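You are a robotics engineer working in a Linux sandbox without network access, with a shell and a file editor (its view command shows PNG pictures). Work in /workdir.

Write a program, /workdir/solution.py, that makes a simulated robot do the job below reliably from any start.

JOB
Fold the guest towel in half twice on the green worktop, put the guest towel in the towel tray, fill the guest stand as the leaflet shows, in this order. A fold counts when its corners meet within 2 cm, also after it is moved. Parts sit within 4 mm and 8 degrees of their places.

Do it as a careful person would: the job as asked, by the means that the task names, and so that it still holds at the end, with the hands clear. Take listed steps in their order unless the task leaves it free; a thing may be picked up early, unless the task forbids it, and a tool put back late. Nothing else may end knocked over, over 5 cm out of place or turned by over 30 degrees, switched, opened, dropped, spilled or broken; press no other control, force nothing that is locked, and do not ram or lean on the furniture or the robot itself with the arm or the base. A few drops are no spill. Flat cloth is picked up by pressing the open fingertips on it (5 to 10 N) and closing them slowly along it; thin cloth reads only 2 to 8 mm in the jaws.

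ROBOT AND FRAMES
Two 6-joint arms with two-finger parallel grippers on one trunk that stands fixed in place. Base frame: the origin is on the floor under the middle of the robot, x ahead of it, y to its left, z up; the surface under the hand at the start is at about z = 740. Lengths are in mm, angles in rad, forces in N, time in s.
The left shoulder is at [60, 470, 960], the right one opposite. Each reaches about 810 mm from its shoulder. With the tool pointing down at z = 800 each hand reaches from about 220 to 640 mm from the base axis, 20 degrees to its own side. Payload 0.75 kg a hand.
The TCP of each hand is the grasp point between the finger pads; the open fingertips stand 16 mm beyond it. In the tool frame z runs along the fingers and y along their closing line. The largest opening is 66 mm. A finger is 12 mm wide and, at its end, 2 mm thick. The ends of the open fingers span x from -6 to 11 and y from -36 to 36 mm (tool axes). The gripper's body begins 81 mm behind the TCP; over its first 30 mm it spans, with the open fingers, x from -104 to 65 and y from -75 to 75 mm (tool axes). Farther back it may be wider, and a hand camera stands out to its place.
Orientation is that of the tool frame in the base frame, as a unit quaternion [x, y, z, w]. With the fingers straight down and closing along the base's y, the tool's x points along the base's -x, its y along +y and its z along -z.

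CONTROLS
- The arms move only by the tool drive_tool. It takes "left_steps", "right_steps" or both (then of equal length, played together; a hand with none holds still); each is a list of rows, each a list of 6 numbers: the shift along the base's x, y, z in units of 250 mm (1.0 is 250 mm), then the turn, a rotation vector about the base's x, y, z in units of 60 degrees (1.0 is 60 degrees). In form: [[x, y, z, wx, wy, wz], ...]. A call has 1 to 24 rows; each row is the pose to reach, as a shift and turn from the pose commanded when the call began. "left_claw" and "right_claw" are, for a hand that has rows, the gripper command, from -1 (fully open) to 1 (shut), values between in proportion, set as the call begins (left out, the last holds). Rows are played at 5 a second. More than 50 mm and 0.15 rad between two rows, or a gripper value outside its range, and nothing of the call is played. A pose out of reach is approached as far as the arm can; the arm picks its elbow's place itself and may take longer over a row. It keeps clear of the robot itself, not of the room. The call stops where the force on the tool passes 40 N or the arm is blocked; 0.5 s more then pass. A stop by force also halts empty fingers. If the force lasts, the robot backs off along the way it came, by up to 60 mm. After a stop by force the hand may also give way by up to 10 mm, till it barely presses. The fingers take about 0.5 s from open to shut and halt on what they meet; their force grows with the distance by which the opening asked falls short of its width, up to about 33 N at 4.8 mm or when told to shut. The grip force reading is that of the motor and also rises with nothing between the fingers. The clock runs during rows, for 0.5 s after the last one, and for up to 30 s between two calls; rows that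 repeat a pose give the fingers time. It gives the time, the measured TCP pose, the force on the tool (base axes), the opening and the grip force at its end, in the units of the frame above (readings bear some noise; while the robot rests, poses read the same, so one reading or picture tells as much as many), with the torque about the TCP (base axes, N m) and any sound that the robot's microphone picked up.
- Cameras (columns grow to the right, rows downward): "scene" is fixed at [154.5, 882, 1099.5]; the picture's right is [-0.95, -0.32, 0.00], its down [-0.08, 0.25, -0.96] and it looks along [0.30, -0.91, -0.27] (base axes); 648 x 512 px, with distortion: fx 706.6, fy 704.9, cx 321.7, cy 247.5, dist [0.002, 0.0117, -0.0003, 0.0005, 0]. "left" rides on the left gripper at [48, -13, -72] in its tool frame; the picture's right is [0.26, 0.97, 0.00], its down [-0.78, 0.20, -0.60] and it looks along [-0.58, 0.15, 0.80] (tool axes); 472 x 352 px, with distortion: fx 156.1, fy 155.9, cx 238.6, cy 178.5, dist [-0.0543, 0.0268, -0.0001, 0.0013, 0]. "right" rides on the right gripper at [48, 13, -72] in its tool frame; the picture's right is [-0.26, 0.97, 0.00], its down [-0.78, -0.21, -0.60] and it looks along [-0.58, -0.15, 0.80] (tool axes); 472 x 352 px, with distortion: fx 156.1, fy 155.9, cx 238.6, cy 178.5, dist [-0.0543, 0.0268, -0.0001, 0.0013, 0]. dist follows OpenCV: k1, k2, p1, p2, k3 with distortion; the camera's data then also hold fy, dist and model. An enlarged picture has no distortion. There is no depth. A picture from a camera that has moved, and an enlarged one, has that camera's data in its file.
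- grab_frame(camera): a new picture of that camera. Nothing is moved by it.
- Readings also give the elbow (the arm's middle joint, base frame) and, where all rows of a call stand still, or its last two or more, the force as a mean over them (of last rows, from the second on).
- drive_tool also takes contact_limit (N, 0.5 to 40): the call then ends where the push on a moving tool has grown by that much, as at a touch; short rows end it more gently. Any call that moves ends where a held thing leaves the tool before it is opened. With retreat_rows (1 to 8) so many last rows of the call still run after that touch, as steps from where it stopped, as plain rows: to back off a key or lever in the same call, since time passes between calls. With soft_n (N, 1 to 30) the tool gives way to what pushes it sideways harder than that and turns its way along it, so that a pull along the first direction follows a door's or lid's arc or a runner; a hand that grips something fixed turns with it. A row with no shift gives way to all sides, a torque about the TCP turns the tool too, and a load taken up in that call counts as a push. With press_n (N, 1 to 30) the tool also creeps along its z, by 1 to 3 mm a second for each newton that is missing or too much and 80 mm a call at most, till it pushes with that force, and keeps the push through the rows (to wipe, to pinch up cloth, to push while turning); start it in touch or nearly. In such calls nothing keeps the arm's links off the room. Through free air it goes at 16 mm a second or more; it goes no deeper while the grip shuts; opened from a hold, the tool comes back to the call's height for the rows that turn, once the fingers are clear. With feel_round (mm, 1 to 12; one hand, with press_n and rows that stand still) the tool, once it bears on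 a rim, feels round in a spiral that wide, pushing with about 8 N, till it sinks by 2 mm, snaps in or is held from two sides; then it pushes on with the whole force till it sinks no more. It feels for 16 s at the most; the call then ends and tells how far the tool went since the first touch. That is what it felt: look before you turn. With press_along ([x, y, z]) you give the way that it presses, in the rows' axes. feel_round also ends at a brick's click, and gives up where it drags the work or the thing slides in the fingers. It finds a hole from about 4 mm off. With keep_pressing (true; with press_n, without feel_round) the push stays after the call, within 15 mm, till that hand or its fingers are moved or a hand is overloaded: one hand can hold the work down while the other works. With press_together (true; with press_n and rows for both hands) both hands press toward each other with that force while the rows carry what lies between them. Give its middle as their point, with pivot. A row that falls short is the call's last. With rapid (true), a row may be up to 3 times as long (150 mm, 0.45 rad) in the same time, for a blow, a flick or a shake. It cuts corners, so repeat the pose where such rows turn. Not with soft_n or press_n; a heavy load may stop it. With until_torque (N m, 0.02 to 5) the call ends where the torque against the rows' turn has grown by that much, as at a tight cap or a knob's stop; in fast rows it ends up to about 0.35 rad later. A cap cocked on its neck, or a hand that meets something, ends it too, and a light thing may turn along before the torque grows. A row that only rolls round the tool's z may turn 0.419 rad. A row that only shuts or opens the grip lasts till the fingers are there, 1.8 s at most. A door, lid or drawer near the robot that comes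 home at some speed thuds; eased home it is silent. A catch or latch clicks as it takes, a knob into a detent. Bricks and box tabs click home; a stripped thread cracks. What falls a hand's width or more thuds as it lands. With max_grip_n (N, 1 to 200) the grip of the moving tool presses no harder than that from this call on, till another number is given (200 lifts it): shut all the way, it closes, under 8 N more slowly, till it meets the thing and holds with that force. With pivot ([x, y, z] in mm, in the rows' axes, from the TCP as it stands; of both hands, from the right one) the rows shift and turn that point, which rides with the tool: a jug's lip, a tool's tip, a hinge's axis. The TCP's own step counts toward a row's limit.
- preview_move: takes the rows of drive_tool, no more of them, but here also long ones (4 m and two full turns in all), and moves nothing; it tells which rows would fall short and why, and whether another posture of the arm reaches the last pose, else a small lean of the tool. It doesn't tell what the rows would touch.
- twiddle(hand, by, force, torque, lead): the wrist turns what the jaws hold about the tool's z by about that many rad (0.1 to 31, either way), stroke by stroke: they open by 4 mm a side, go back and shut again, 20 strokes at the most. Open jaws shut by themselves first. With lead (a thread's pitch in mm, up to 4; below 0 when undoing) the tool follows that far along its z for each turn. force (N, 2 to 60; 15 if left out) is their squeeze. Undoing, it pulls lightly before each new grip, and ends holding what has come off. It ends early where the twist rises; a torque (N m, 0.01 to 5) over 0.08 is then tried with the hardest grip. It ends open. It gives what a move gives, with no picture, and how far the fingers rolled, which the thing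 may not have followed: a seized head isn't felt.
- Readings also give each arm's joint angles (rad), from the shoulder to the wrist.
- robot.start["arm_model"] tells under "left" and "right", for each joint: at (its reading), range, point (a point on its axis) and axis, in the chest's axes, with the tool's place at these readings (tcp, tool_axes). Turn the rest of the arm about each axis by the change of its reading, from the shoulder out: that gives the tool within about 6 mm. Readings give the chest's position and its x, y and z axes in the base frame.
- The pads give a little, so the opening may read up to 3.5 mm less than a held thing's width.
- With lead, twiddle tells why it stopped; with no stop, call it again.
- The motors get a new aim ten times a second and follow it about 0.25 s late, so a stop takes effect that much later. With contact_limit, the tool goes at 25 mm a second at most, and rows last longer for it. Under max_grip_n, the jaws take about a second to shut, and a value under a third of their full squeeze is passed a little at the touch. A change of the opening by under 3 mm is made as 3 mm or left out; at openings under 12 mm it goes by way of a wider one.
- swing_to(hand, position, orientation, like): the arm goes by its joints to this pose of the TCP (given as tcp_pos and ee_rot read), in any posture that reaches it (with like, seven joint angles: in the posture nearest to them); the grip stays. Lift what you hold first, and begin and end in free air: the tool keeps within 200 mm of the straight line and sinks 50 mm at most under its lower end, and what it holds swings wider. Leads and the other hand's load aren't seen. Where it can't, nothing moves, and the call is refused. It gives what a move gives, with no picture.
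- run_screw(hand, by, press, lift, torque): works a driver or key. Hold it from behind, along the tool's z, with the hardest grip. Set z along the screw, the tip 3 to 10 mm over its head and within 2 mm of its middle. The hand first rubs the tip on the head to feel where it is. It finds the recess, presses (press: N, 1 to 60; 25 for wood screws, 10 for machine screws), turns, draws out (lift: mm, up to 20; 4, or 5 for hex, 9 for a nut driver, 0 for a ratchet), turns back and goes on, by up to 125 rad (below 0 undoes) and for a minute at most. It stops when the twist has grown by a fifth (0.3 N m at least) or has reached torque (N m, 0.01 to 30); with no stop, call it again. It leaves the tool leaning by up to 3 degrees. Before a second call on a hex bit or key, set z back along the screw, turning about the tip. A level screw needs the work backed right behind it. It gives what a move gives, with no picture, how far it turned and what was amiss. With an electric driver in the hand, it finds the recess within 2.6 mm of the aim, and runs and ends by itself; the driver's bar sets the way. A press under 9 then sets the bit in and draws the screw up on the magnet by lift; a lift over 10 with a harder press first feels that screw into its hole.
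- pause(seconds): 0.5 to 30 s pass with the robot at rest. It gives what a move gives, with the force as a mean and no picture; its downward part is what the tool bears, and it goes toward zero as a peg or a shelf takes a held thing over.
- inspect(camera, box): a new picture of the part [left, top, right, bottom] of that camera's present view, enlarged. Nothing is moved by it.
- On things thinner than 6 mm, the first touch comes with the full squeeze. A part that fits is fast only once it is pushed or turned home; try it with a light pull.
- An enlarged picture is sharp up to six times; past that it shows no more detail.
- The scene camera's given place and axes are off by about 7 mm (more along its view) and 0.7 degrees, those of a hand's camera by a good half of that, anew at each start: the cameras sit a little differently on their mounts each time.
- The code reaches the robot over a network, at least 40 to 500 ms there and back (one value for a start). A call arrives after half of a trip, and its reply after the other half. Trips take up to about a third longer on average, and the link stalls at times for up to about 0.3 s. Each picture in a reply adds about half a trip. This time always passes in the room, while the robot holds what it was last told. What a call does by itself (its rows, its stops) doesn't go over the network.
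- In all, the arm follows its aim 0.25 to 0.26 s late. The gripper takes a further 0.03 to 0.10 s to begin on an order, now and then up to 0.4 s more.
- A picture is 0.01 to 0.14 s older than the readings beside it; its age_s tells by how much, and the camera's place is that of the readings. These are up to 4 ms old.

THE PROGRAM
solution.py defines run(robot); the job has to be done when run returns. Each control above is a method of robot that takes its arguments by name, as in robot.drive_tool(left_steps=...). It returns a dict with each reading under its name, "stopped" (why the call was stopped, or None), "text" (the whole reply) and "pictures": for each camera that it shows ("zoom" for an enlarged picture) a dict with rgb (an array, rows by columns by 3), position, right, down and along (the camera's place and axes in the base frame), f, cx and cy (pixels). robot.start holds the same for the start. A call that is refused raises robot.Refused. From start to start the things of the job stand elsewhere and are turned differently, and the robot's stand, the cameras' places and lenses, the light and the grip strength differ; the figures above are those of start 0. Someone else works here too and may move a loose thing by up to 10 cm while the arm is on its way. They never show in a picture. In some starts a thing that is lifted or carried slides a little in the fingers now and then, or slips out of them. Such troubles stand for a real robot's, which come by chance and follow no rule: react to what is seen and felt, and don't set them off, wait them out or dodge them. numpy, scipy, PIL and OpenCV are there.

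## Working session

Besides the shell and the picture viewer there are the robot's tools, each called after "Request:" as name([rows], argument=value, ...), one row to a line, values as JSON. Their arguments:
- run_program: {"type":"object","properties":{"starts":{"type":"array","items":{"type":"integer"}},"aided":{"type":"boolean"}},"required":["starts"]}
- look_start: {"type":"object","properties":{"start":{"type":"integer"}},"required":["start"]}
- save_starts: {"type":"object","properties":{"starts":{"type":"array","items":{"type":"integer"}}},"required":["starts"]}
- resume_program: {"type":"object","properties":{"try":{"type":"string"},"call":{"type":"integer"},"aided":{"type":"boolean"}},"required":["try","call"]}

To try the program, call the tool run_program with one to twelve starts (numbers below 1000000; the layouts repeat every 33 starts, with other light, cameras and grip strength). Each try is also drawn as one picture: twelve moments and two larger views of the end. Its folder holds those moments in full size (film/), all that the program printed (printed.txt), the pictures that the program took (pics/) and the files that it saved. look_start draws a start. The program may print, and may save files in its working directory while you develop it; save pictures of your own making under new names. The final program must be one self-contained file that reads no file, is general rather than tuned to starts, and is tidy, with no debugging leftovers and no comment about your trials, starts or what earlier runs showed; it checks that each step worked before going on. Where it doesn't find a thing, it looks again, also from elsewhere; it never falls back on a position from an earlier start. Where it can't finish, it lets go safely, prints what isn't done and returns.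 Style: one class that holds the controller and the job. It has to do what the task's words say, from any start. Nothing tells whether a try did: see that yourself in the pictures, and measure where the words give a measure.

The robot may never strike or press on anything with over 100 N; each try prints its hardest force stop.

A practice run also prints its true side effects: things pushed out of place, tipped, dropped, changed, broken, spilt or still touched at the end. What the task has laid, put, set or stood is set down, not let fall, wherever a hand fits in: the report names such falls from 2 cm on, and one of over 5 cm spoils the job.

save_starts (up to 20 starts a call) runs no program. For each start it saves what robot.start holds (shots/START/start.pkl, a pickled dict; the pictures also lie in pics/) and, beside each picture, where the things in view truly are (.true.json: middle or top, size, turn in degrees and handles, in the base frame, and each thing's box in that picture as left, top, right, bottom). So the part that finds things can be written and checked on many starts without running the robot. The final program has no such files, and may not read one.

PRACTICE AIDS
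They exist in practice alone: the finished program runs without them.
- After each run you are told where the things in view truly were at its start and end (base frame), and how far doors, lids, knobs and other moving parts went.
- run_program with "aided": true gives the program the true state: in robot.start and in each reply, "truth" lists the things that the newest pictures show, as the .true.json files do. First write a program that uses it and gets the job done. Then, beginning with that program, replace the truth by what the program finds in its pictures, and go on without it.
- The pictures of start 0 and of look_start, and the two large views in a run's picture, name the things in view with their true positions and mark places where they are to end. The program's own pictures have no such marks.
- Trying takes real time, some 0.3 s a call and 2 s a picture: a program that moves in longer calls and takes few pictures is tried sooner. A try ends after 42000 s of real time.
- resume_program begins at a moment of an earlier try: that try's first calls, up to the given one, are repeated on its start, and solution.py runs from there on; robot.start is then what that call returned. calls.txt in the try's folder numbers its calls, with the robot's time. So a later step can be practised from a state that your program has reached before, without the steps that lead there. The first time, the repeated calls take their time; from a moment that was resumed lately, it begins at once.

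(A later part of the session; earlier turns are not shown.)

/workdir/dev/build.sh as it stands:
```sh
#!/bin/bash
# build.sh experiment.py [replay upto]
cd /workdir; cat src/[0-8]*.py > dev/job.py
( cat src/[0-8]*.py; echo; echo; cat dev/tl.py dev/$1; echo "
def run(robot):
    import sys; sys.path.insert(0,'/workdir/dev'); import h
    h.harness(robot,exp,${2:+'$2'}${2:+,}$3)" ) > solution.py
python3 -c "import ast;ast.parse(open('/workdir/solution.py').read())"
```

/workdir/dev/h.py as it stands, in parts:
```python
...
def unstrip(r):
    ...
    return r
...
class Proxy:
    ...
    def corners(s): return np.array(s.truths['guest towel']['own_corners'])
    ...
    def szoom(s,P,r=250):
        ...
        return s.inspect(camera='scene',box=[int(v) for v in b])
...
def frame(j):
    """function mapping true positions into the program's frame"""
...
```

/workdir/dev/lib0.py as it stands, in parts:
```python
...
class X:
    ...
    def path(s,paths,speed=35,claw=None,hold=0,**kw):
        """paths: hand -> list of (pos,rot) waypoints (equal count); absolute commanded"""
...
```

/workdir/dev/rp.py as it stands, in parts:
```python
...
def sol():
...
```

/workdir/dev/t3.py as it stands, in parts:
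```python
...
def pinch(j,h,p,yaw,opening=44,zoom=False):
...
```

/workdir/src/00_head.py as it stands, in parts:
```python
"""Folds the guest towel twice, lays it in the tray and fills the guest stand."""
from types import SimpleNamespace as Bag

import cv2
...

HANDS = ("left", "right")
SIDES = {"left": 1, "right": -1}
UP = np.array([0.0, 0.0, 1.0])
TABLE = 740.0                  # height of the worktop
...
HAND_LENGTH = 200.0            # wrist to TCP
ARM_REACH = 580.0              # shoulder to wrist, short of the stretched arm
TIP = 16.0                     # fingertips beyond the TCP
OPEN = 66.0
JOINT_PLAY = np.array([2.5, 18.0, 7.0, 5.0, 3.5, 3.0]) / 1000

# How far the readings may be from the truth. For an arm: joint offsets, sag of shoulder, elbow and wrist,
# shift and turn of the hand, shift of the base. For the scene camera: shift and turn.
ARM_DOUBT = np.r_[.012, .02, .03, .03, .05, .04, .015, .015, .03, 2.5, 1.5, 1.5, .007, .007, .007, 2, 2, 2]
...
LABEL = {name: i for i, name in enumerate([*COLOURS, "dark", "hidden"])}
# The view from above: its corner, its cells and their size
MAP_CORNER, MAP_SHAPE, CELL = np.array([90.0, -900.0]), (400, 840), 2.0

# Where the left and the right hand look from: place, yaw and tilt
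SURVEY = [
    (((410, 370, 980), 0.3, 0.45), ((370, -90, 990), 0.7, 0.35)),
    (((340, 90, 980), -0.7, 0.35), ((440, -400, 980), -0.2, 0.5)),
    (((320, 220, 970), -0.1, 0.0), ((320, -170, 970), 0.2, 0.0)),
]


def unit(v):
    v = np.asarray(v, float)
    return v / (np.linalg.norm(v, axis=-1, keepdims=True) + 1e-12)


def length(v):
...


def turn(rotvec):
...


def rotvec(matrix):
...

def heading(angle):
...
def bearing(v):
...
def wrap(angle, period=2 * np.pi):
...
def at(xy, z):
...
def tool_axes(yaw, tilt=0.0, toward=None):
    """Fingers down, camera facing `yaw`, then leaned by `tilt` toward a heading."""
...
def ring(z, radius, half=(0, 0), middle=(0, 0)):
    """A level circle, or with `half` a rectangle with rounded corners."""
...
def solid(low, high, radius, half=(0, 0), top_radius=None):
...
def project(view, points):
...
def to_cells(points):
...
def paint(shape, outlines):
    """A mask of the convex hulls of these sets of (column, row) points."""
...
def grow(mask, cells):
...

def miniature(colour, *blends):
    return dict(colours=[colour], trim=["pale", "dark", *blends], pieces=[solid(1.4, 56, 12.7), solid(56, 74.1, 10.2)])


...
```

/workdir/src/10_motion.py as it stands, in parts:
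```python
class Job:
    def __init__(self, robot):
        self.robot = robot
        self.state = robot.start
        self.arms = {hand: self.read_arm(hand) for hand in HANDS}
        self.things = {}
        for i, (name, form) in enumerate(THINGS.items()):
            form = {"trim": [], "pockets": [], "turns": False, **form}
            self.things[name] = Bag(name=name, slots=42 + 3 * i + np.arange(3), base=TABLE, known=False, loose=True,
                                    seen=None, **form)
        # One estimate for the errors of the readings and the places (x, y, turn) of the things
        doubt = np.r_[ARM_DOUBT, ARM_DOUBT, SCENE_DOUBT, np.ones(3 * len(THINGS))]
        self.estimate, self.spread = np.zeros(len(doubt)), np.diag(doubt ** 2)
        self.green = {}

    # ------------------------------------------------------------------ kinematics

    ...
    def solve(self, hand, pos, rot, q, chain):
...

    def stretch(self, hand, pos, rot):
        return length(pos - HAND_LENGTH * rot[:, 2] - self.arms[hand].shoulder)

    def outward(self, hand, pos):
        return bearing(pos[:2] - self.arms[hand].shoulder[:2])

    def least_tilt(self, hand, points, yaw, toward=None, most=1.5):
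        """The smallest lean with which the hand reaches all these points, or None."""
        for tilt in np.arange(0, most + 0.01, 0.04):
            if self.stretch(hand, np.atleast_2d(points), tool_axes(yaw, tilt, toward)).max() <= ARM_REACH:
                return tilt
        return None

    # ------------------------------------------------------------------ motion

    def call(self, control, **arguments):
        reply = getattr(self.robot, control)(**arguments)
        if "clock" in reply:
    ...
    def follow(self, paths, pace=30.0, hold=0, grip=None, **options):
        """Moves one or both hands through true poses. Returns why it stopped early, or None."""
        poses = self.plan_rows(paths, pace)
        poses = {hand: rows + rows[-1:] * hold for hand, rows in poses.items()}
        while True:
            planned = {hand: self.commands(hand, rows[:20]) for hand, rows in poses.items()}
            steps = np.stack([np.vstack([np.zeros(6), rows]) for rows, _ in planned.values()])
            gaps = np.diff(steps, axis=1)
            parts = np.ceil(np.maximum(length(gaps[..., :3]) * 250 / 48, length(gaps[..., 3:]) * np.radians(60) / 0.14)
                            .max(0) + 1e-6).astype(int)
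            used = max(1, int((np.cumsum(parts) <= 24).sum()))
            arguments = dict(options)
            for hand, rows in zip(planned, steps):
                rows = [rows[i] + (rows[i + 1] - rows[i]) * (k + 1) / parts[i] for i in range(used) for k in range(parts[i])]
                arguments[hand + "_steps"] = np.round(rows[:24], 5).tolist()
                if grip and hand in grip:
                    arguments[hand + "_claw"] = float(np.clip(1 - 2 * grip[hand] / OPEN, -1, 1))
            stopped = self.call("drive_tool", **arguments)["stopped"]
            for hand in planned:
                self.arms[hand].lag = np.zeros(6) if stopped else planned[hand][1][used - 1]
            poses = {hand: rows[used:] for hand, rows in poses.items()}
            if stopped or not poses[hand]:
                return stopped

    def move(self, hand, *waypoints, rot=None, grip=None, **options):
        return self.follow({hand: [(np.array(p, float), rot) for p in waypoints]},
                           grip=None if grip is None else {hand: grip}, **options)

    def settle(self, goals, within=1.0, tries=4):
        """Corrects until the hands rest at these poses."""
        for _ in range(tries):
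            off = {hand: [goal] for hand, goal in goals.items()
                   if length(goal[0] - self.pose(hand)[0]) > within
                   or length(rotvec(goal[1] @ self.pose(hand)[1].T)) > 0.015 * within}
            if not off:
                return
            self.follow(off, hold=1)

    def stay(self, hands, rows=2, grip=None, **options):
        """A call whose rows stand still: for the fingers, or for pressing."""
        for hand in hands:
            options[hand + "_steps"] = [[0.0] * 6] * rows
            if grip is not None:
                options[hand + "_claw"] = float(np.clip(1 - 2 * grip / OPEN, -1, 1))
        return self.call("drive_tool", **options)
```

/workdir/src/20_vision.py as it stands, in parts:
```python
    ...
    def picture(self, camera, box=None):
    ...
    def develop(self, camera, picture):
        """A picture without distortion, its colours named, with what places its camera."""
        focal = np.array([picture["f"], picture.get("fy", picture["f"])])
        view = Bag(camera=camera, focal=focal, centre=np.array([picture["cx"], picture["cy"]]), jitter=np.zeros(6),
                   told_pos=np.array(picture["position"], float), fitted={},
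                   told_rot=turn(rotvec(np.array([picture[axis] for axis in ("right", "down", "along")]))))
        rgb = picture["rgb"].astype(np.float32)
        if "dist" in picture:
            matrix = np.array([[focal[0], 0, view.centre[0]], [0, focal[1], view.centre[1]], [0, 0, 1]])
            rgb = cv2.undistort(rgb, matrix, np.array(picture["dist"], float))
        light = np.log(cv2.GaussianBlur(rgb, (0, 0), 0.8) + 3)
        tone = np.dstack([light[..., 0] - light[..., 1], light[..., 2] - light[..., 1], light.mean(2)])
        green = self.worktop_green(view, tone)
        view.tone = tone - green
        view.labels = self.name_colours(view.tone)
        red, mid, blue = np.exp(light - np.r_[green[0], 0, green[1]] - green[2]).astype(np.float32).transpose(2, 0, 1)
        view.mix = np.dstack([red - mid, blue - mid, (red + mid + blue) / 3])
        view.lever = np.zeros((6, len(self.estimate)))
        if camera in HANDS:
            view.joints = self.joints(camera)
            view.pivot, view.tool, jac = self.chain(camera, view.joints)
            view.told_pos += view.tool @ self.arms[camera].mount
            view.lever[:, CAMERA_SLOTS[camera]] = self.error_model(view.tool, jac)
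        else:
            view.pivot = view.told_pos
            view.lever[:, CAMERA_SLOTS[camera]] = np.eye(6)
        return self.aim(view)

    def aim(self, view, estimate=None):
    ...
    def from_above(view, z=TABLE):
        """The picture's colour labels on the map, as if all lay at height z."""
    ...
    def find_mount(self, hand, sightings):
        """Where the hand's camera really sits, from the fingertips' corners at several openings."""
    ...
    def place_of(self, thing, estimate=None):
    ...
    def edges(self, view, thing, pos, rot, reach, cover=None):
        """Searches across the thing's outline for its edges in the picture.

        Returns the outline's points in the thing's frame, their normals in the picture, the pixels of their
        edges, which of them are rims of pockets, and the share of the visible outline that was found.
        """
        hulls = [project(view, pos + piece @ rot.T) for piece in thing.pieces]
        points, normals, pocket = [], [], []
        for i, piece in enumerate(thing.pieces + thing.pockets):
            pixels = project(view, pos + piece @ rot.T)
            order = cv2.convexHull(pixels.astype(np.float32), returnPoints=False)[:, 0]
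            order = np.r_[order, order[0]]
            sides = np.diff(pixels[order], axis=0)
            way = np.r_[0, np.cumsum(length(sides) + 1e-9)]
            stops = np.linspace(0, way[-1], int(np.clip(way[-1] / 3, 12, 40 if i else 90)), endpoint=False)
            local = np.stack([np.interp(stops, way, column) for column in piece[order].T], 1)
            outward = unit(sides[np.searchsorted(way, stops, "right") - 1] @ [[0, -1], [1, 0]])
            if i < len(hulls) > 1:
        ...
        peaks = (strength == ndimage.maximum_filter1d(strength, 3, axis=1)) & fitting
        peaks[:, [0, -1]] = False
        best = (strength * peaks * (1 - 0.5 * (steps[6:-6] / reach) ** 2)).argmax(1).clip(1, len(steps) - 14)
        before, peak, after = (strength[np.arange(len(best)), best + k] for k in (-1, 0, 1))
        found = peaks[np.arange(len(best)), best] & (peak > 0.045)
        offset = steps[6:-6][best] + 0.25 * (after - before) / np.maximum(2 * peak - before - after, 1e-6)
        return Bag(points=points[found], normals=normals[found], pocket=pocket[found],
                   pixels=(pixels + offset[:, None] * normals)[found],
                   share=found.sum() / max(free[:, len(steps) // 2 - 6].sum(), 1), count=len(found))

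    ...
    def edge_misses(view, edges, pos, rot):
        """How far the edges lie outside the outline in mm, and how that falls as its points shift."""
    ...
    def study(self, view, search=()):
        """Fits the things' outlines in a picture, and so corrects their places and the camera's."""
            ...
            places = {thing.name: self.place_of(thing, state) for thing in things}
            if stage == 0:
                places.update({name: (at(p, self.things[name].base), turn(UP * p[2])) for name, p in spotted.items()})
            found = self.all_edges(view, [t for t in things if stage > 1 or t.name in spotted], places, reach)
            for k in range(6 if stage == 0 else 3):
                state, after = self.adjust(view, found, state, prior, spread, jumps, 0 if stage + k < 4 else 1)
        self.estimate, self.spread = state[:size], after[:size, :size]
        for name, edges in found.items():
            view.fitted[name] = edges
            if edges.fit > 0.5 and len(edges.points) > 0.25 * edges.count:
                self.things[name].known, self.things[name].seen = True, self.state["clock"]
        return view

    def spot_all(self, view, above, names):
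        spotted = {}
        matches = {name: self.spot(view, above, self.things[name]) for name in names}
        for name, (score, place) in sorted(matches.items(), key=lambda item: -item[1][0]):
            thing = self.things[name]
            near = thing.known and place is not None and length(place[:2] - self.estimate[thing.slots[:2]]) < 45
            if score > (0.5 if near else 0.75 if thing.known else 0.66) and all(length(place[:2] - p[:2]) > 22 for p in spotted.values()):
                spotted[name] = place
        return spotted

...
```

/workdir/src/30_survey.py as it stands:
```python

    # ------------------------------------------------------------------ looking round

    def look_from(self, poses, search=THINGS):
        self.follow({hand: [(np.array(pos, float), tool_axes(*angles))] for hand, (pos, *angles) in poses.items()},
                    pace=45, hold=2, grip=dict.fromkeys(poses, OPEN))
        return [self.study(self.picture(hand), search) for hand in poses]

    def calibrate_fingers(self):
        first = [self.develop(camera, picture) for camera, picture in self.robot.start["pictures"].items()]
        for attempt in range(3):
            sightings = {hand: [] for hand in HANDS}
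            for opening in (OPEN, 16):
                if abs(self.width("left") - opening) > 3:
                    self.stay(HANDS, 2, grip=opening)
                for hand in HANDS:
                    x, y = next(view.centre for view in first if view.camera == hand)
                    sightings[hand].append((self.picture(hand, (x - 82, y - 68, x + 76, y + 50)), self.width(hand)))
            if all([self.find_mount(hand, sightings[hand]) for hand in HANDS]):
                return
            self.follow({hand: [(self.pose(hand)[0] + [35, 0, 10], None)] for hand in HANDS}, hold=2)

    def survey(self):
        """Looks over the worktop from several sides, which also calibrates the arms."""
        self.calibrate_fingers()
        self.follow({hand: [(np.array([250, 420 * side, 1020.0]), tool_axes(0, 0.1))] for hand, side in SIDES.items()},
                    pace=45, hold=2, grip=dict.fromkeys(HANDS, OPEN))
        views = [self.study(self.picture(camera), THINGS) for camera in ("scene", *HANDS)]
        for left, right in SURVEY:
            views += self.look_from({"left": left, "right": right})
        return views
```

```bash
cd /workdir && cp -r src /workdir/dev/src_v1 && python3 - <<'E'
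import re
p='src/00_head.py'; s=open(p).read()
s=s.replace('from types import SimpleNamespace as Bag\n','import re\nfrom types import SimpleNamespace as Bag\n')
s=s.replace('''HANDS = ("left", "right")
''','''Trouble = RuntimeError         # a step that didn't work and may be tried again

HANDS = ("left", "right")
''')
s=s.replace('''ARM_REACH = 580.0              # shoulder to wrist, short of the stretched arm
''','''ARM_LENGTH = 606.0             # shoulder to wrist, stretched
ARM_REACH = 582.0              # the part of that which is used
''')
s=s.replace('''JOINT_PLAY = np.array([2.5, 18.0, 7.0, 5.0, 3.5, 3.0]) / 1000
''','''JOINT_PLAY = np.array([2.5, 18.0, 7.0, 5.0, 3.5, 3.0]) / 1000
TILTS = np.arange(0, 0.8, 0.15)  # leans with which a part may be held
PART_GRIP, FULL_GRIP = 15, 200
''')
a=s.index('def miniature(')
s=s[:a]+'''def box_points(xs, ys, zs):
    return np.stack(np.meshgrid(xs, ys, zs), -1).reshape(-1, 3)


def hand_shape(opening):
    """Points on the fingers, the rail, the camera and the block opposite it, in the tool frame."""
    across, outside, depth = box_points((-1, 0, 1), (0, 1), np.arange(0, 80, 13.0)).T
    finger = np.c_[across * (6 + 0.36 * depth), opening / 2 + outside * (2.5 + 0.37 * depth), TIP - depth]
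    return np.vstack([finger, finger * [1, -1, 1], box_points((-32, 0, 32), np.linspace(-76, 76, 9), -81),
                      box_points((42, 65), (-28, 0, 28), (-60, -85)), box_points((-65, -90, -115), (-27, 0, 27), -92)])


def miniature(colour, x, *blends):
    return dict(colours=[colour], trim=["pale", "dark", *blends], pieces=[solid(1.4, 56, 12.7), solid(56, 74.1, 10.2)],
                seat=("stand", x, 39.3, POCKET_FLOOR), pinch=(45, 14))


# The stand's pockets, in its own frame (x to the right, y to the back), and the things on the worktop. The parts
# are listed in the leaflet's order, each with its seat (on what, and where) and its pinch (how high on the part
# and how far up the fingers).
POCKET_FLOOR, STAND_TOP = 7.5, 22.0
POCKETS = [ring(20.4, 13.8, middle=(x, 39.3)) for x in (-78, -26, 26, 78)] + [
    ring(20.4, 25.1, middle=(-68, -27)), ring(20.4, 22.1, middle=(72, -27)), ring(20.4, 3, (14.4, 24.4), (4.3, -27))]
THINGS = {
    "stand": dict(colours=["wood"], pieces=[solid(0.4, STAND_TOP, 0.5, (103.1, 62.1))], pockets=POCKETS, turns=True),
    "tray": dict(colours=["pale"], pieces=[solid(2.6, 25, 12, (90, 120), 15)], turns=True),
    "blue miniature": miniature("blue", -78, "teal"),
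    "yellow miniature": miniature("yellow", -26, "wood"),
    "red miniature": miniature("red", 26, "orange"),
    "purple miniature": miniature("purple", 78),
    "soap": dict(colours=["lime"], pieces=[solid(1, 27, 2, (13.3, 23.3))], turns=True,
                 seat=("stand", 4.3, -27, POCKET_FLOOR), pinch=(24, 5)),
    "tumbler": dict(colours=["pale", "dark"], pieces=[solid(0, 71.6, 23, top_radius=25.6)],
                    seat=("stand", -68, -27, POCKET_FLOOR), pinch=(56, 12)),
    "cotton pot": dict(colours=["pale"], trim=["dark"], pieces=[solid(0, 41.7, 20.6, top_radius=21.2)],
                       seat=("stand", 72, -27, POCKET_FLOOR), pinch=(31, 9)),
    "tumbler cover": dict(colours=["teal"], pieces=[solid(0, 13.2, 28.2, top_radius=28.6)],
                          seat=("tumbler", 0, 0, 60.5), pinch=(9, 4.5)),
    "pot lid": dict(colours=["dark"], trim=["pale"], pieces=[solid(0, 13.1, 24.1)],
                    seat=("cotton pot", 0, 0, 30.5), pinch=(9, 4.5)),
}
PARTS = [name for name, form in THINGS.items() if "seat" in form]


'''
open(p,'w').write(s)

p='src/10_motion.py'; s=open(p).read()
s=s.replace('''            self.things[name] = Bag(name=name, slots=42 + 3 * i + np.arange(3), base=TABLE, known=False, loose=True,
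                                    seen=None, **form)
''','''            self.things[name] = Bag(name=name, slots=42 + 3 * i + np.arange(3), base=TABLE, known=False, seated=False,
                                    size=np.vstack(form["pieces"]).max(0) + 0.4, **form)
        self.held = {}
''')
s=s.replace('''        self.green = {}
''','''        self.green = {}
        self.ground = Bag(green=np.zeros(MAP_SHAPE, bool), orange=np.zeros(MAP_SHAPE, bool))
''')
a=s.index('    def stretch('); b=s.index('    def outward(')
s=s[:a]+'''    def stretch(self, hand, pos, rot):
        return length(pos - HAND_LENGTH * rot[..., 2] - self.arms[hand].shoulder)

    def reaches(self, hand, pos, rot):
        """Whether the arm gets to these poses, clear of the trunk and of its own shoulder."""
        wrist = pos - HAND_LENGTH * rot[..., 2]
        arm = wrist - self.arms[hand].shoulder
        return ((length(arm) <= ARM_REACH) & (length(arm[..., :2]) >= 160)
                & (length(wrist[..., :2]) >= 205) & (length(pos[..., :2]) >= 215))

    def wrist_bend(self, hand, pos, rot):
        """How far the tool points below the forearm's line. Near zero the wrist can't steer."""
        arm = pos - HAND_LENGTH * rot[..., 2] - self.arms[hand].shoulder
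        slope = np.arcsin(unit(arm)[..., 2]) - np.arccos(np.minimum(length(arm) / ARM_LENGTH, 1))
        return slope - np.arctan2(rot[..., 2, 2], (rot[..., :2, 2] * unit(arm[..., :2])).sum(-1))

'''+s[b:]
s=s.replace('''            if self.stretch(hand, np.atleast_2d(points), tool_axes(yaw, tilt, toward)).max() <= ARM_REACH:''','''            if self.stretch(hand, np.atleast_2d(points), tool_axes(yaw, tilt, toward)).max() <= ARM_REACH:''')
s=s.replace('''        """Moves one or both hands through true poses. Returns why it stopped early, or None."""''','''        """Moves one or both hands through true poses."""''')
s=s.replace('''            stopped = self.call("drive_tool", **arguments)["stopped"]
            for hand in planned:
                self.arms[hand].lag = np.zeros(6) if stopped else planned[hand][1][used - 1]
            poses = {hand: rows[used:] for hand, rows in poses.items()}
            if stopped or not poses[hand]:
                return stopped
''','''            reply = self.call("drive_tool", **arguments)
            short = re.search(r"out of reach.*?row (\\d+).*?short by ([\\d.]+) mm.*", reply["text"])
            if short:
                used = min(used, int((np.cumsum(parts) < int(short[1])).sum()) + 1)
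            for hand in planned:
                self.arms[hand].lag = np.zeros(6) if reply["stopped"] or short else planned[hand][1][used - 1]
            if reply["stopped"] or short and float(short[2]) > 30:
                raise Trouble(reply["stopped"] or short[0])
            poses = {hand: rows[used:] for hand, rows in poses.items()}
            if not poses[hand]:
                return
''')
s=s.replace('''        return self.follow({hand: [(np.array(p, float), rot) for p in waypoints]},
                           grip=None if grip is None else {hand: grip}, **options)
''','''        self.follow({hand: [(np.array(p, float), rot) for p in waypoints]},
                    grip=None if grip is None else {hand: grip}, **options)

    def route(self, hand, pos, rot, height):
        """Waypoints up to a height, across and down to a pose, round the shoulder and within the wrist's roll."""
        start, start_rot = self.pose(hand)
        ends = [(at(start, max(start[2], height)), start_rot), (at(pos, max(pos[2], height)), rot)]
        middle = (ends[0][0] + ends[1][0]) / 2
        middle[0] = max(middle[0], min(320, middle[0] + 0.3 * length(start - pos)))
        yaws, tilts = [], []
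        for p, r in ends:
            yaws.append(wrap(bearing(r[:, 1] + np.cross(UP, -r[:, 0])) - np.pi / 2 - self.outward(hand, p)))
            tilts.append(np.arccos(-r[2, 2]))
        if abs(yaws[0] - yaws[1]) > 1.2:
            half_way = tool_axes(self.outward(hand, middle) + np.mean(yaws), np.mean(tilts))
        else:
            half_way = turn(rotvec(rot @ start_rot.T) / 2) @ start_rot
        stages = [(ends[0], height - start[2] > 3), ((middle, half_way), length(start - pos) > 60 or abs(yaws[0] - yaws[1]) > 1.2),
                  (ends[1], height - pos[2] > 3), ((pos, rot), True)]
        return [self.within_reach(hand, *stage) for stage, needed in stages if needed]

    def within_reach(self, hand, pos, rot):
        """The pose, leaned outward about the TCP as far as the arm needs."""
        axis = np.cross(heading(self.outward(hand, pos)), UP)
        for lean in np.arange(0, 1.3, 0.03):
            if self.stretch(hand, pos, turn(axis * lean) @ rot) <= ARM_REACH + 8:
                break
        return pos, turn(axis * lean) @ rot

    def travel(self, goals, height=TABLE + 130, hold=2, **options):
        routes = {hand: self.route(hand, *goal, height) for hand, goal in goals.items()}
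        count = max(map(len, routes.values()))
        self.follow({hand: way + way[-1:] * (count - len(way)) for hand, way in routes.items()},
                    **{"pace": 45, "hold": hold, **options})

    def rest(self, *hands):
        """Takes the hands out of the way, each to its own side."""
        goals = {hand: (np.array([290, 430 * SIDES[hand], 1000.0]), tool_axes(0, 0.1)) for hand in hands}
        goals = {hand: goal for hand, goal in goals.items() if length(goal[0] - self.pose(hand)[0]) > 25}
        if goals:
            self.travel(goals, grip=dict.fromkeys(goals, OPEN))
''')
open(p,'w').write(s)

p='src/20_vision.py'; s=open(p).read()
s=s.replace('''told_pos=np.array(picture["position"], float), fitted={},''','''told_pos=np.array(picture["position"], float), seen=set(),''')
s=s.replace('''            view.fitted[name] = edges
            if edges.fit > 0.5 and len(edges.points) > 0.25 * edges.count:
                self.things[name].known, self.things[name].seen = True, self.state["clock"]
        return view
''','''            if edges.fit > 0.5:
                self.things[name].known = True
                view.seen.add(name)
        view.fitted = found
        return view
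''')
s=s.replace(''' 1), count=len(found))''',''' 1))''')
s=s.replace('''        hulls = [project(view, pos + piece @ rot.T) for piece in thing.pieces]
        points, normals, pocket = [], [], []
        for i, piece in enumerate(thing.pieces + thing.pockets):
''','''        pieces = thing.pieces
        if thing.seated and thing.seat[0] == "stand":
            pieces = [np.c_[piece[:, :2], np.maximum(piece[:, 2], STAND_TOP - POCKET_FLOOR)] for piece in pieces]
        hulls = [project(view, pos + piece @ rot.T) for piece in pieces]
        points, normals, pocket = [], [], []
        for i, piece in enumerate(pieces + thing.pockets):
''')
s=s.replace('''        matches = {name: self.spot(view, above, self.things[name]) for name in names}''','''        busy = [held.thing.name for held in self.held.values()]
        matches = {name: self.spot(view, above, self.things[name]) for name in names
                   if name not in busy and not self.things[name].seated}''')
s=s.replace('''            if score > (0.5 if near else 0.75 if thing.known else 0.66) and all(length(place[:2] - p[:2]) > 22 for p in spotted.values()):
''','''            needed = 0.5 if near else 0.75 if thing.known else 0.66
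            if score > needed and all(length(place[:2] - other[:2]) > 22 for other in spotted.values()):
''')
s+='''
    def fit_held(self, view, held):
        """Fits the part between the fingers, and hides it in the picture."""
        inner = Bag(**{**vars(view), "pos": (view.told_pos - view.pivot) @ view.tool, "rot": view.told_rot @ view.tool})
        fingers = hand_shape(self.width(view.camera))[:84].reshape(2, -1, 3)
        cover = grow(paint(view.labels.shape, [project(inner, finger[finger[:, 2] > -40]) for finger in fingers]), 1.5)
        if held.thing.colours == ["dark"]:
            inner.labels = np.where(view.labels == LABEL["hidden"], LABEL["dark"], view.labels).astype(np.uint8)
        doubt = np.array([3, 0.5, 4, 0.02, 0.06, 0.02, 0.25])
        change = np.zeros(7)
        for reach in (10, 6, 3, 2):
            spin = turn(change[3:6])
            edges = self.edges(inner, held.thing, change[:3] + spin @ held.pos, spin @ held.rot, reach, cover)
            for scale in (reach, reach / 2, reach / 2):
                spin = turn(change[3:6])
                points, misses, slopes, noise = self.edge_misses(inner, edges, change[:3] + spin @ held.pos, spin @ held.rot)
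                rows = np.c_[slopes, np.cross(points - change[:3], slopes), np.ones(len(misses))]
                misses = misses - change[6]
                close = 1 / (1 + (misses / noise / scale) ** 2) ** 2
                weighted = rows.T * close / noise ** 2 * min(1, 20 / max(len(misses), 1))
                change += np.linalg.solve(weighted @ rows + np.diag(doubt ** -2), weighted @ misses - change / doubt ** 2)
        held.debug = (change.copy(), len(misses), edges.share, (close > 0.25).mean(), edges.pixels, inner, cover)
        if len(misses) > 12 and edges.share * (close > 0.25).mean() > 0.35:
            held.pos, held.rot = change[:3] + turn(change[3:6]) @ held.pos, turn(change[3:6]) @ held.rot
        outline = [project(inner, held.pos + piece @ held.rot.T) for piece in held.thing.pieces]
        view.labels[grow(paint(view.labels.shape, outline), 2)] = LABEL["hidden"]

    def look(self, hand, search=()):
        view = self.picture(hand)
        if hand in self.held:
            self.fit_held(view, self.held[hand])
        return self.study(view, search)
'''
open(p,'w').write(s)

open('src/30_survey.py','w').write('''
    # ------------------------------------------------------------------ looking round

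    def calibrate_fingers(self):
        first = [self.develop(camera, picture) for camera, picture in self.robot.start["pictures"].items()]
        for attempt in range(3):
            sightings = {hand: [] for hand in HANDS}
            for opening in (OPEN, 16):
                if abs(self.width("left") - opening) > 3:
                    self.stay(HANDS, 2, grip=opening)
                for hand in HANDS:
                    x, y = next(view.centre for view in first if view.camera == hand)
                    sightings[hand].append((self.picture(hand, (x - 82, y - 68, x + 76, y + 50)), self.width(hand)))
            if all([self.find_mount(hand, sightings[hand]) for hand in HANDS]):
                return
            self.follow({hand: [(self.pose(hand)[0] + [35, 0, 10], None)] for hand in HANDS}, hold=2)

    def look_from(self, left, right):
        self.travel({hand: (np.array(pos, float), tool_axes(*angles)) for hand, (pos, *angles) in zip(HANDS, (left, right))},
                    grip=dict.fromkeys(HANDS, OPEN))
        return [self.look(hand, THINGS) for hand in HANDS]

    def survey(self):
        """Looks over the worktop from several sides, which also calibrates the arms."""
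        self.rest(*HANDS)
        views = [self.look(camera, THINGS) for camera in ("scene", *HANDS)]
        for stations in SURVEY:
            views += self.look_from(*stations)
        for stations in FURTHER_LOOKS:
            if not all(thing.known for thing in self.things.values()):
                views += self.look_from(*stations)
        if not self.things["stand"].known:
            raise Trouble("the stand isn't to be seen")
        self.map_ground(views)

    def map_ground(self, views):
        """Maps the worktop, and the heights of what has no model: the towel and the leaning leaflet."""
        green, orange = np.zeros((2, *MAP_SHAPE), bool)
        for view in views:
            above = self.from_above(self.aim(view))
            near = length(MAP_POINTS - view.pos[:2]) < 2.6 * (view.pos[2] - TABLE)
            green |= ndimage.binary_opening(near & (above == LABEL["green"]), np.ones((5, 5)))
            orange |= near & (above == LABEL["orange"])
        towel = largest(ndimage.binary_opening(orange & ~green, np.ones((7, 7))))
        bare = largest(green | grow(towel | self.footprints(), 6))
        worktop = paint(MAP_SHAPE, [np.argwhere(bare)[:, ::-1]])
        stand = self.place_of(self.things["stand"])[0]
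        behind = (MAP_POINTS[..., 0] > stand[0]) & (np.abs(MAP_POINTS[..., 1] - stand[1]) < 400)
        leaflet = np.maximum.accumulate(ndimage.binary_opening(behind & ~bare, np.ones((12, 25))), axis=0)
        self.ground = Bag(margin=ndimage.distance_transform_edt(np.pad(worktop & ~leaflet, 1))[1:-1, 1:-1] * CELL,
                          towel=towel, green=green,
                          leaflet=ndimage.maximum_filter(np.cumsum(leaflet, 0) * 2 * CELL, (13, 15)).clip(0, 270))

    def footprints(self):
        return paint(MAP_SHAPE, [to_cells(self.place_of(thing)[0] + thing.pieces[0] @ self.place_of(thing)[1].T)[:, ::-1]
                                 for thing in self.things.values() if thing.known])

    def clearance(self, points, skip=()):
        """How far these points are from the things, the leaflet and the towel."""
        cells = tuple(np.moveaxis(np.clip(to_cells(points).astype(int), 0, np.array(MAP_SHAPE) - 1), -1, 0))
        relief = np.maximum(self.ground.leaflet[cells], 0 if "towel" in skip else 55 * self.ground.towel[cells])
        gaps = np.where(relief > 0, 0.5 * (points[..., 2] - TABLE - relief), 999.0)
        for thing in self.things.values():
            if thing.known and thing.name not in skip:
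                pos, rot = self.place_of(thing)
                local = np.abs((points - pos) @ rot)
                if thing.turns:
                    beyond = local - thing.size
                else:
                    beyond = np.stack([length(local[..., :2]), local[..., 2]], -1) - thing.size[1:]
                gaps = np.minimum(gaps, length(np.maximum(beyond, 0)) + np.minimum(beyond.max(-1), 0))
        return gaps

    def hand_clearance(self, pos, rot, opening, skip=()):
        points = pos[..., None, :] + hand_shape(opening) @ np.swapaxes(rot, -1, -2)
        return np.minimum(self.clearance(points, skip).min(-1), points[..., 84:, 2].min(-1) - TABLE - 4)
''')
p='src/00_head.py'; s=open(p).read()
s=s.replace('''np.array([90.0, -900.0]), (400, 840), 2.0
''','''np.array([90.0, -900.0]), (400, 840), 2.0
MAP_POINTS = np.indices(MAP_SHAPE).transpose(1, 2, 0) * CELL + MAP_CORNER
''')
s=s.replace('''((320, -170, 970), 0.2, 0.0)),
]
''','''((320, -170, 970), 0.2, 0.0)),
]
FURTHER_LOOKS = [
    (((300, 520, 950), 0.3, 0.0), ((500, -130, 930), 0.9, 0.45)),
    (((500, 150, 930), -0.6, 0.4), ((300, -500, 960), -0.3, 0.0)),
    (((480, 430, 930), -0.5, 0.3), ((290, -30, 930), 0.4, 0.1)),
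]
''')
s=s.replace('''def box_points(''','''def largest(mask):
    patches, _ = ndimage.label(mask)
    return mask & (patches == np.argmax(np.r_[0, np.bincount(patches.ravel())[1:]]))


def box_points(''')
open(p,'w').write(s)
p='src/10_motion.py'; s=open(p).read()
s=s.replace('''Bag(green=np.zeros(MAP_SHAPE, bool), orange=np.zeros(MAP_SHAPE, bool))''','None')
open(p,'w').write(s)
E
cat > src/50_parts.py <<'E'

    # ------------------------------------------------------------------ planning the parts' moves

    def place_now(self, thing):
        return Bag(pos=self.place_of(thing)[0], yaw=self.estimate[thing.slots[2]], on=None)

    def seat_of(self, thing):
        support = self.things[thing.seat[0]]
        pos, rot = self.place_of(support)
        if support.turns and rot[0, 1] < 0:
            rot = rot @ turn(UP * np.pi)
        return Bag(pos=pos + rot @ thing.seat[1:], yaw=bearing(rot[:, 0]), on=support.name)

    @staticmethod
    def holding_pose(thing, pos, yaw, tilt):
        rot = tool_axes(yaw, tilt)
        return pos + UP * thing.pinch[0] + (thing.pinch[1] - TIP) * rot[:, 2], rot

    def grips(self, hand, thing, place, side, opening):
        """For each of TILTS, the merit and the yaw of the best way to hold the thing at this place."""
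        outward = self.outward(hand, place.pos)
        turns = np.arange(-1.8, 1.81, 0.2)
        if thing.turns:
            turns = wrap(place.yaw + np.pi / 2 * (side + np.array([-1, 1])) - outward)
        poses = [[self.holding_pose(thing, place.pos, outward + yaw, tilt) for yaw in turns] for tilt in TILTS]
        pos, rot = (np.array([[pose[k] for pose in row] for row in poses]) for k in (0, 1))
        able = (np.abs(turns) < 2.2) & self.reaches(hand, pos, rot) & self.reaches(hand, pos + 70 * UP, rot)
        able &= self.wrist_bend(hand, pos, rot) > 0.2
        merit = np.full(able.shape, -np.inf)
        if able.any():
            gap = self.hand_clearance(pos[able], rot[able], opening, (thing.name, place.on))
            merit[able] = np.where(gap > 0, 12 * (1 - np.exp(-np.maximum(gap, 0) / 7)), gap - 20)
        merit -= 1.2 * np.abs(turns) ** 1.5 + 5 * np.abs(TILTS - 0.3)[:, None]
        return merit.max(1), outward + turns[merit.argmax(1)]

    def plan_move(self, thing, start, goal):
        """The best way for one hand to take the thing from one place to another. A merit under -10 rules it out."""
        best = Bag(merit=-np.inf)
        for hand in HANDS:
            if max(length(place.pos - self.arms[hand].shoulder) for place in (start, goal)) > 760:
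                continue
            for side in range(1 + thing.turns):
                width = 2 * thing.size[side]
                taking, yaws = self.grips(hand, thing, start, side, min(width + 20, OPEN))
                leaving, end_yaws = self.grips(hand, thing, goal, side, min(width + 10, OPEN))
                merit = np.minimum(taking, leaving) + 0.1 * (taking + leaving) - 2 * side
                k = merit.argmax()
                if merit[k] > best.merit:
                    best = Bag(merit=merit[k], hand=hand, width=width, tilt=TILTS[k], yaw=yaws[k], end_yaw=end_yaws[k],
                               start=start, goal=goal)
        return best

    def plan_detour(self, thing, allowed=None):
        """A move to a free spot, if it can be, one from which the thing gets to its seat in one more move."""
        start, seat = self.place_now(thing), self.seat_of(thing)
        if seat.on != "stand":
            vessel = self.seat_of(self.things[seat.on])
            seat.pos = vessel.pos + thing.seat[1:]
        spots = np.dstack([MAP_POINTS, np.full(MAP_SHAPE, TABLE + 8)])[::8, ::8]
        room = np.minimum(self.clearance(spots, [thing.name]), self.ground.margin[::8, ::8] + 15)
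        room = np.minimum(room, ndimage.distance_transform_edt(~self.ground.towel[::8, ::8]) * 8 * CELL) - thing.size[1]
        near = {hand: length(spots[..., :2] - self.arms[hand].shoulder[:2]) for hand in HANDS}
        takers = [hand for hand in HANDS if length((start.pos - self.arms[hand].shoulder)[:2]) < 715]
        usable = (room > 22) & (self.ground.margin[::8, ::8] > 45) & (length(spots - start.pos) > 40)
        usable &= np.any([(near[hand] < 670) & (near[hand] > 210) for hand in takers], 0) & (length(spots[..., :2]) > 250)
        if allowed is not None:
            usable &= allowed(spots, thing)
        cost = (0.5 * np.abs(np.minimum(room, 75) - 42) + 0.01 * length(spots - start.pos) + 40 * (near["left"] > 660)
                + 0.15 * np.maximum(np.minimum(*near.values()) - 580, 0) + 0.6 * np.maximum(40 - room, 0))
        cost[~usable] = np.inf
        best = Bag(merit=-np.inf, worth=-np.inf)
        for _ in range(14):
            if not np.isfinite(cost.min()) or best.worth > 5 - 0.2 * cost.min():
                break
            index = np.unravel_index(cost.argmin(), cost.shape)
            spot = Bag(pos=at(spots[index], TABLE), yaw=seat.yaw, on=None)
            plan = self.plan_move(thing, start, spot)
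            if plan.merit > -10:
                onward = self.plan_move(thing, spot, seat).merit
                plan.worth = min(plan.merit, max(onward, -8 if allowed else -30)) - 0.2 * cost.min()
                best = max(best, plan, key=lambda option: option.worth)
            cost[length(spots - spots[index]) < 45] = np.inf
        return best

    # ------------------------------------------------------------------ moving the parts

    def find_again(self, hand, thing):
        """Looks at the thing from here, and from higher up if it has gone. Returns how far it lay from its place."""
        before = self.place_of(thing)[0]
        if thing.name not in self.look(hand, THINGS).seen:
            thing.known = thing.seated = False
            thing.base = TABLE
            pos, rot = self.pose(hand)
            self.travel({hand: self.within_reach(hand, at(pos + 40 * unit(at(pos - before, 0)), TABLE + 230), rot)})
            self.look(hand, THINGS)
            raise Trouble(f"the {thing.name} wasn't where it had been")
        return length(self.place_of(thing)[0] - before)

    def pick(self, thing, plan):
        hand, opening = plan.hand, min(plan.width + 20, OPEN)

        def pose(lift):
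            place = self.place_now(thing)
            yaw = plan.yaw + thing.turns * wrap(place.yaw - plan.start.yaw, np.pi)
            return self.holding_pose(thing, place.pos + UP * lift, yaw, plan.tilt)

        self.rest(*[other for other in HANDS if other != hand])
        self.travel({hand: pose(TABLE + 115 - thing.base - thing.pinch[0])}, grip={hand: opening}, max_grip_n=PART_GRIP)
        if self.find_again(hand, thing) > 8:
            raise Trouble(f"the {thing.name} has been moved")
        above = thing.size[2] - thing.pinch[0] + thing.pinch[1] + 14
        self.follow({hand: [pose(above)]}, hold=2)
        if self.find_again(hand, thing) > 6:
            raise Trouble(f"the {thing.name} has been moved")
        self.settle({hand: pose(above - 4)}, 2.0, 2)
        self.follow({hand: [pose(0.5)]}, pace=12, hold=1)
        self.settle({hand: pose(0)}, 1.3, 3)
        self.stay([hand], 5, grip=0)
        if not -4.5 < self.width(hand) - plan.width < 3:
            raise Trouble(f"the fingers missed the {thing.name}")
        (pos, rot), (thing_pos, thing_rot) = self.pose(hand), self.place_of(thing)
        offset = (thing_pos - pos) @ rot
        offset[1] = -thing.pinch[0] * rot[2, 1]
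        self.held[hand] = Bag(thing=thing, pos=offset, rot=rot.T @ thing_rot, width=self.width(hand))
        thing.known = thing.seated = False

    def carrying_pose(self, hand, place, yaw, lift):
        """The tool's pose that holds the part upright over a place, however it sits in the fingers."""
        held = self.held[hand]
        rot = tool_axes(yaw, np.arctan2(held.rot[0, 2], -held.rot[2, 2]) * -1)
        if held.thing.turns:
            rot = turn(UP * wrap(place.yaw - bearing(rot @ held.rot[:, 0]), np.pi)) @ rot
        return place.pos + UP * lift - rot @ held.pos, rot

    def check_hold(self, hand):
        if abs(self.width(hand) - self.held[hand].width) > 8:
            raise Trouble(f"the {self.held[hand].thing.name} slipped out")

    def put(self, thing, plan):
        hand, seating = plan.hand, plan.goal.on is not None

        def pose(lift):
            return self.carrying_pose(hand, self.seat_of(thing) if seating else plan.goal, plan.end_yaw, lift)

        def lift_now():
            pos, rot = self.pose(hand)
            return (pos + rot @ self.held[hand].pos)[2] - (self.seat_of(thing) if seating else plan.goal).pos[2]

        over = TABLE + 108 - plan.goal.pos[2]
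        self.travel({hand: pose(over)}, height=pose(over)[0][2], pace=35)
        self.check_hold(hand)
        view = self.look(hand, THINGS)
        rim = self.things[plan.goal.on].size[2] - thing.seat[3] if seating else 0
        if not seating and self.clearance(plan.goal.pos + 8 * UP) < thing.size[1] + 10:
            raise Trouble("the spot is no longer free")
        for attempt in range(3):
            self.follow({hand: [pose(rim + 12)]}, pace=20, hold=2)
            self.check_hold(hand)
            self.look(hand)
            self.settle({hand: pose(rim + 5)}, 1.0 if seating else 2.0, 3)
            if seating:
                self.look(hand)
                self.settle({hand: pose(rim + 3)}, 0.8, 3)
            self.follow({hand: [pose(max(rim - 6, 1))]}, pace=4)
            self.stay([hand], 6 if seating else 3, press_n=5 if seating else 2, press_along=[0, 0, -1])
            print("   pressed", lift_now().round(1), (self.pose(hand)[0] - pose(0)[0]).round(1))
            if not seating or lift_now() < 0.45 * rim:
                break
            self.stay([hand], 3, press_n=8, press_along=[0, 0, -1], feel_round=4)
            print("   felt", lift_now().round(1), (self.pose(hand)[0] - pose(0)[0]).round(1), self.state["text"][:200])
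            if lift_now() < 0.45 * rim:
                break
        else:
            self.follow({hand: [pose(over)]})
            raise Trouble(f"the {thing.name} doesn't go into its place")
        self.release(hand, plan.goal)

    def release(self, hand, place):
        held = self.held.pop(hand)
        thing, (pos, rot) = held.thing, self.pose(hand)
        self.estimate[thing.slots] = *(pos + rot @ held.pos)[:2], bearing(rot @ held.rot[:, 0])
        self.spread[thing.slots], self.spread[:, thing.slots] = 0, 0
        self.spread[thing.slots, thing.slots] = 4, 4, 0.003
        thing.base, thing.known, thing.seated = place.pos[2], True, place.on is not None
        self.stay([hand], 3, grip=min(held.width + 12, OPEN))
        self.move(hand, pos + UP * 10, at(pos, TABLE + 125), rot=rot, pace=20, hold=2)
        view = self.look(hand)
        print("   put", thing.name in view.seen, (self.place_of(thing)[0] - place.pos).round(1))

    def transfer(self, thing, plan):
        if plan.merit < -10:
            raise Trouble(f"there is no way to take hold of the {thing.name}")
        self.pick(thing, plan)
        self.put(thing, plan)

    def seat_part(self, thing):
        for _ in range(3):
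            plan = self.plan_move(thing, self.place_now(thing), self.seat_of(thing))
            if plan.merit < 1:
                plan = max(plan, self.plan_detour(thing), key=lambda option: getattr(option, "worth", option.merit - 3))
            self.transfer(thing, plan)
            if thing.seated:
                return
E
cat > dev/tl.py <<'E'
def truth(x,name):
    import h as H
    return x.truths.get(H.NAME.get(name,name),{})
def C(j): return j.F(j.robot.corners())
def intool(j,h,r=90):
    return {k:((c-j.pose(h)[0])@j.pose(h)[1]).round(0).tolist() for k,c in enumerate(C(j)) if length(c-j.pose(h)[0])<r}
def snap(j,tag,P=(380,-150,850),r=260,cams=()):
    x=j.robot; x.szoom(np.array(P),r)
    for c in cams: x.grab_frame(camera=c)
    print(x.tag(),tag,C(j).round(0).astype(int).tolist(),'L',j.pose('left')[0].round(0),j.width('left'),'R',j.pose('right')[0].round(0),j.width('right'))
def begin(x):
    import h as H
    j=Job(x); x.job=j; j.calibrate_fingers(); j.survey(); j.F=H.frame(j); return j
def variant():
    import os
    f='/workdir/dev/var.txt'; v=open(f).read().split()
    if os.getcwd().startswith('/workdir/runs'): open(f,'w').write(' '.join(v[1:]+v[:1]))
    print('variant',v[0]); return eval('dict(%s)'%v[0])
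E
cat > dev/p1.py <<'E'
def exp(x):
    j=begin(x); print(x.tag(),[n for n,t in j.things.items() if not t.known])
    tr=j.transfer; fh=j.fit_held
    def transfer(t,p):
        print(x.tag(),t.name,{k:(np.round(v,2).tolist() if not isinstance(v,(str,Bag)) else v) for k,v in vars(p).items() if k not in('start','goal')},p.goal.pos if hasattr(p,'goal') else '')
        tr(t,p); T=truth(x,t.name); print('   true',T.get('centre'),T.get('foot_top_z'),T.get('tilt'))
    def fit(v,h):
        fh(v,h); print('   held',(h.debug[0]*[1,1,1,57,57,57,1]).round(1),h.debug[1],'%.2f %.2f'%h.debug[2:4],j.width(v.camera))
    j.transfer=transfer; j.fit_held=fit
    for n in PARTS:
        for k in range(2):
            try: j.seat_part(j.things[n]); break
            except Trouble as e:
                print(x.tag(),'TROUBLE',e)
                if j.held: return
                for h in HANDS: j.stay([h],2,grip=66); j.move(h,at(j.pose(h)[0],max(880,j.pose(h)[0][2])))
                if not j.things[n].known: j.survey()
    j.rest(*HANDS)
E
cd dev && ./build.sh p1.py && python3 - <<'E'
import sys; sys.path.insert(0,'/workdir/dev')
import rp,h,time,numpy as np
S=rp.sol()
# planner dry run on a logged survey (pictures only)
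x=h.Proxy(None,'21_14'); j=S.Job(x); views=[]
log=x.old; t=time.time()
j.calibrate_fingers()
for l in log[len(x.log):22]:
    r=h.unstrip(l[2])
    if 'clock' in r: j.state=r
    elif l[0]=='grab_frame': c=l[1]['camera']; views.append(j.study(j.develop(c,r['pictures'][c]),S.THINGS))
print(len(views),time.time()-t); j.map_ground(views); print(time.time()-t)
for n in S.PARTS:
    th=j.things[n]; t=time.time(); p=j.plan_move(th,j.place_now(th),j.seat_of(th)); d=j.plan_detour(th)
    print(n,'%.1f'%p.merit,getattr(p,'tilt',0),'%.1f'%d.worth,d.hand,d.goal.pos,'%.1fs'%(time.time()-t))
import cv2
g=j.ground; im=np.dstack([g.leaflet.clip(0,255),g.green*100+g.margin.clip(0,50)*3,g.towel*255+j.footprints()*120]).astype(np.uint8)
cv2.imwrite('/workdir/view/a.png',im[::-1,::-1])
E
```

```text
9 6.71535849571228
7.058385372161865
blue miniature 14.3 0.3 14.1 left [458.  60. 740.] 0.1s
yellow miniature 13.2 0.3 13.1 left [346.  92. 740.] 0.1s
red miniature 13.8 0.3 13.4 left [378. 364. 740.] 0.1s
purple miniature 13.8 0.3 13.7 left [458. 300. 740.] 0.1s
soap -inf 0 8.8 left [410. -20. 740.] 0.0s
tumbler 14.3 0.3 14.1 left [314. 300. 740.] 0.1s
cotton pot 14.2 0.3 14.1 left [474. 444. 740.] 0.1s
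tumbler cover 9.9 0.0 9.4 left [298.  12. 740.] 0.1s
pot lid 11.5 0.0 10.5 right [346.  76. 740.] 0.1s
```

View /workdir/view/a.png

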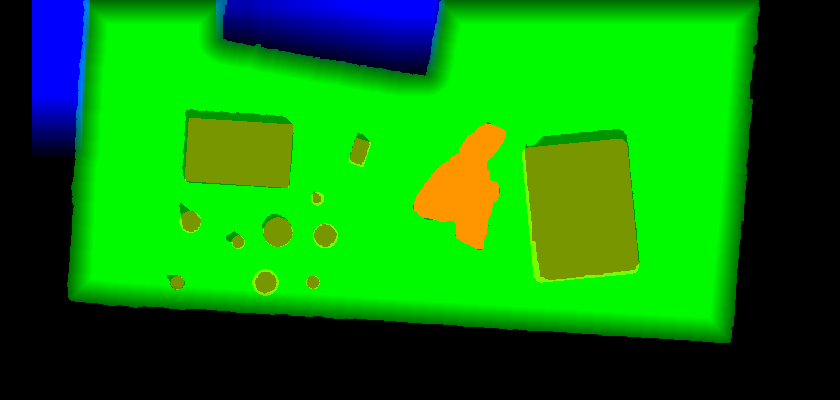

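```bash
cd /workdir && sed -i 's/np.arctan2(held.rot\[0, 2\], -held.rot\[2, 2\]) \* -1/np.arctan2(-held.rot[0, 2], -held.rot[2, 2])/' src/50_parts.py && cd dev && ./build.sh p1.py
```

```text
(no output)
```

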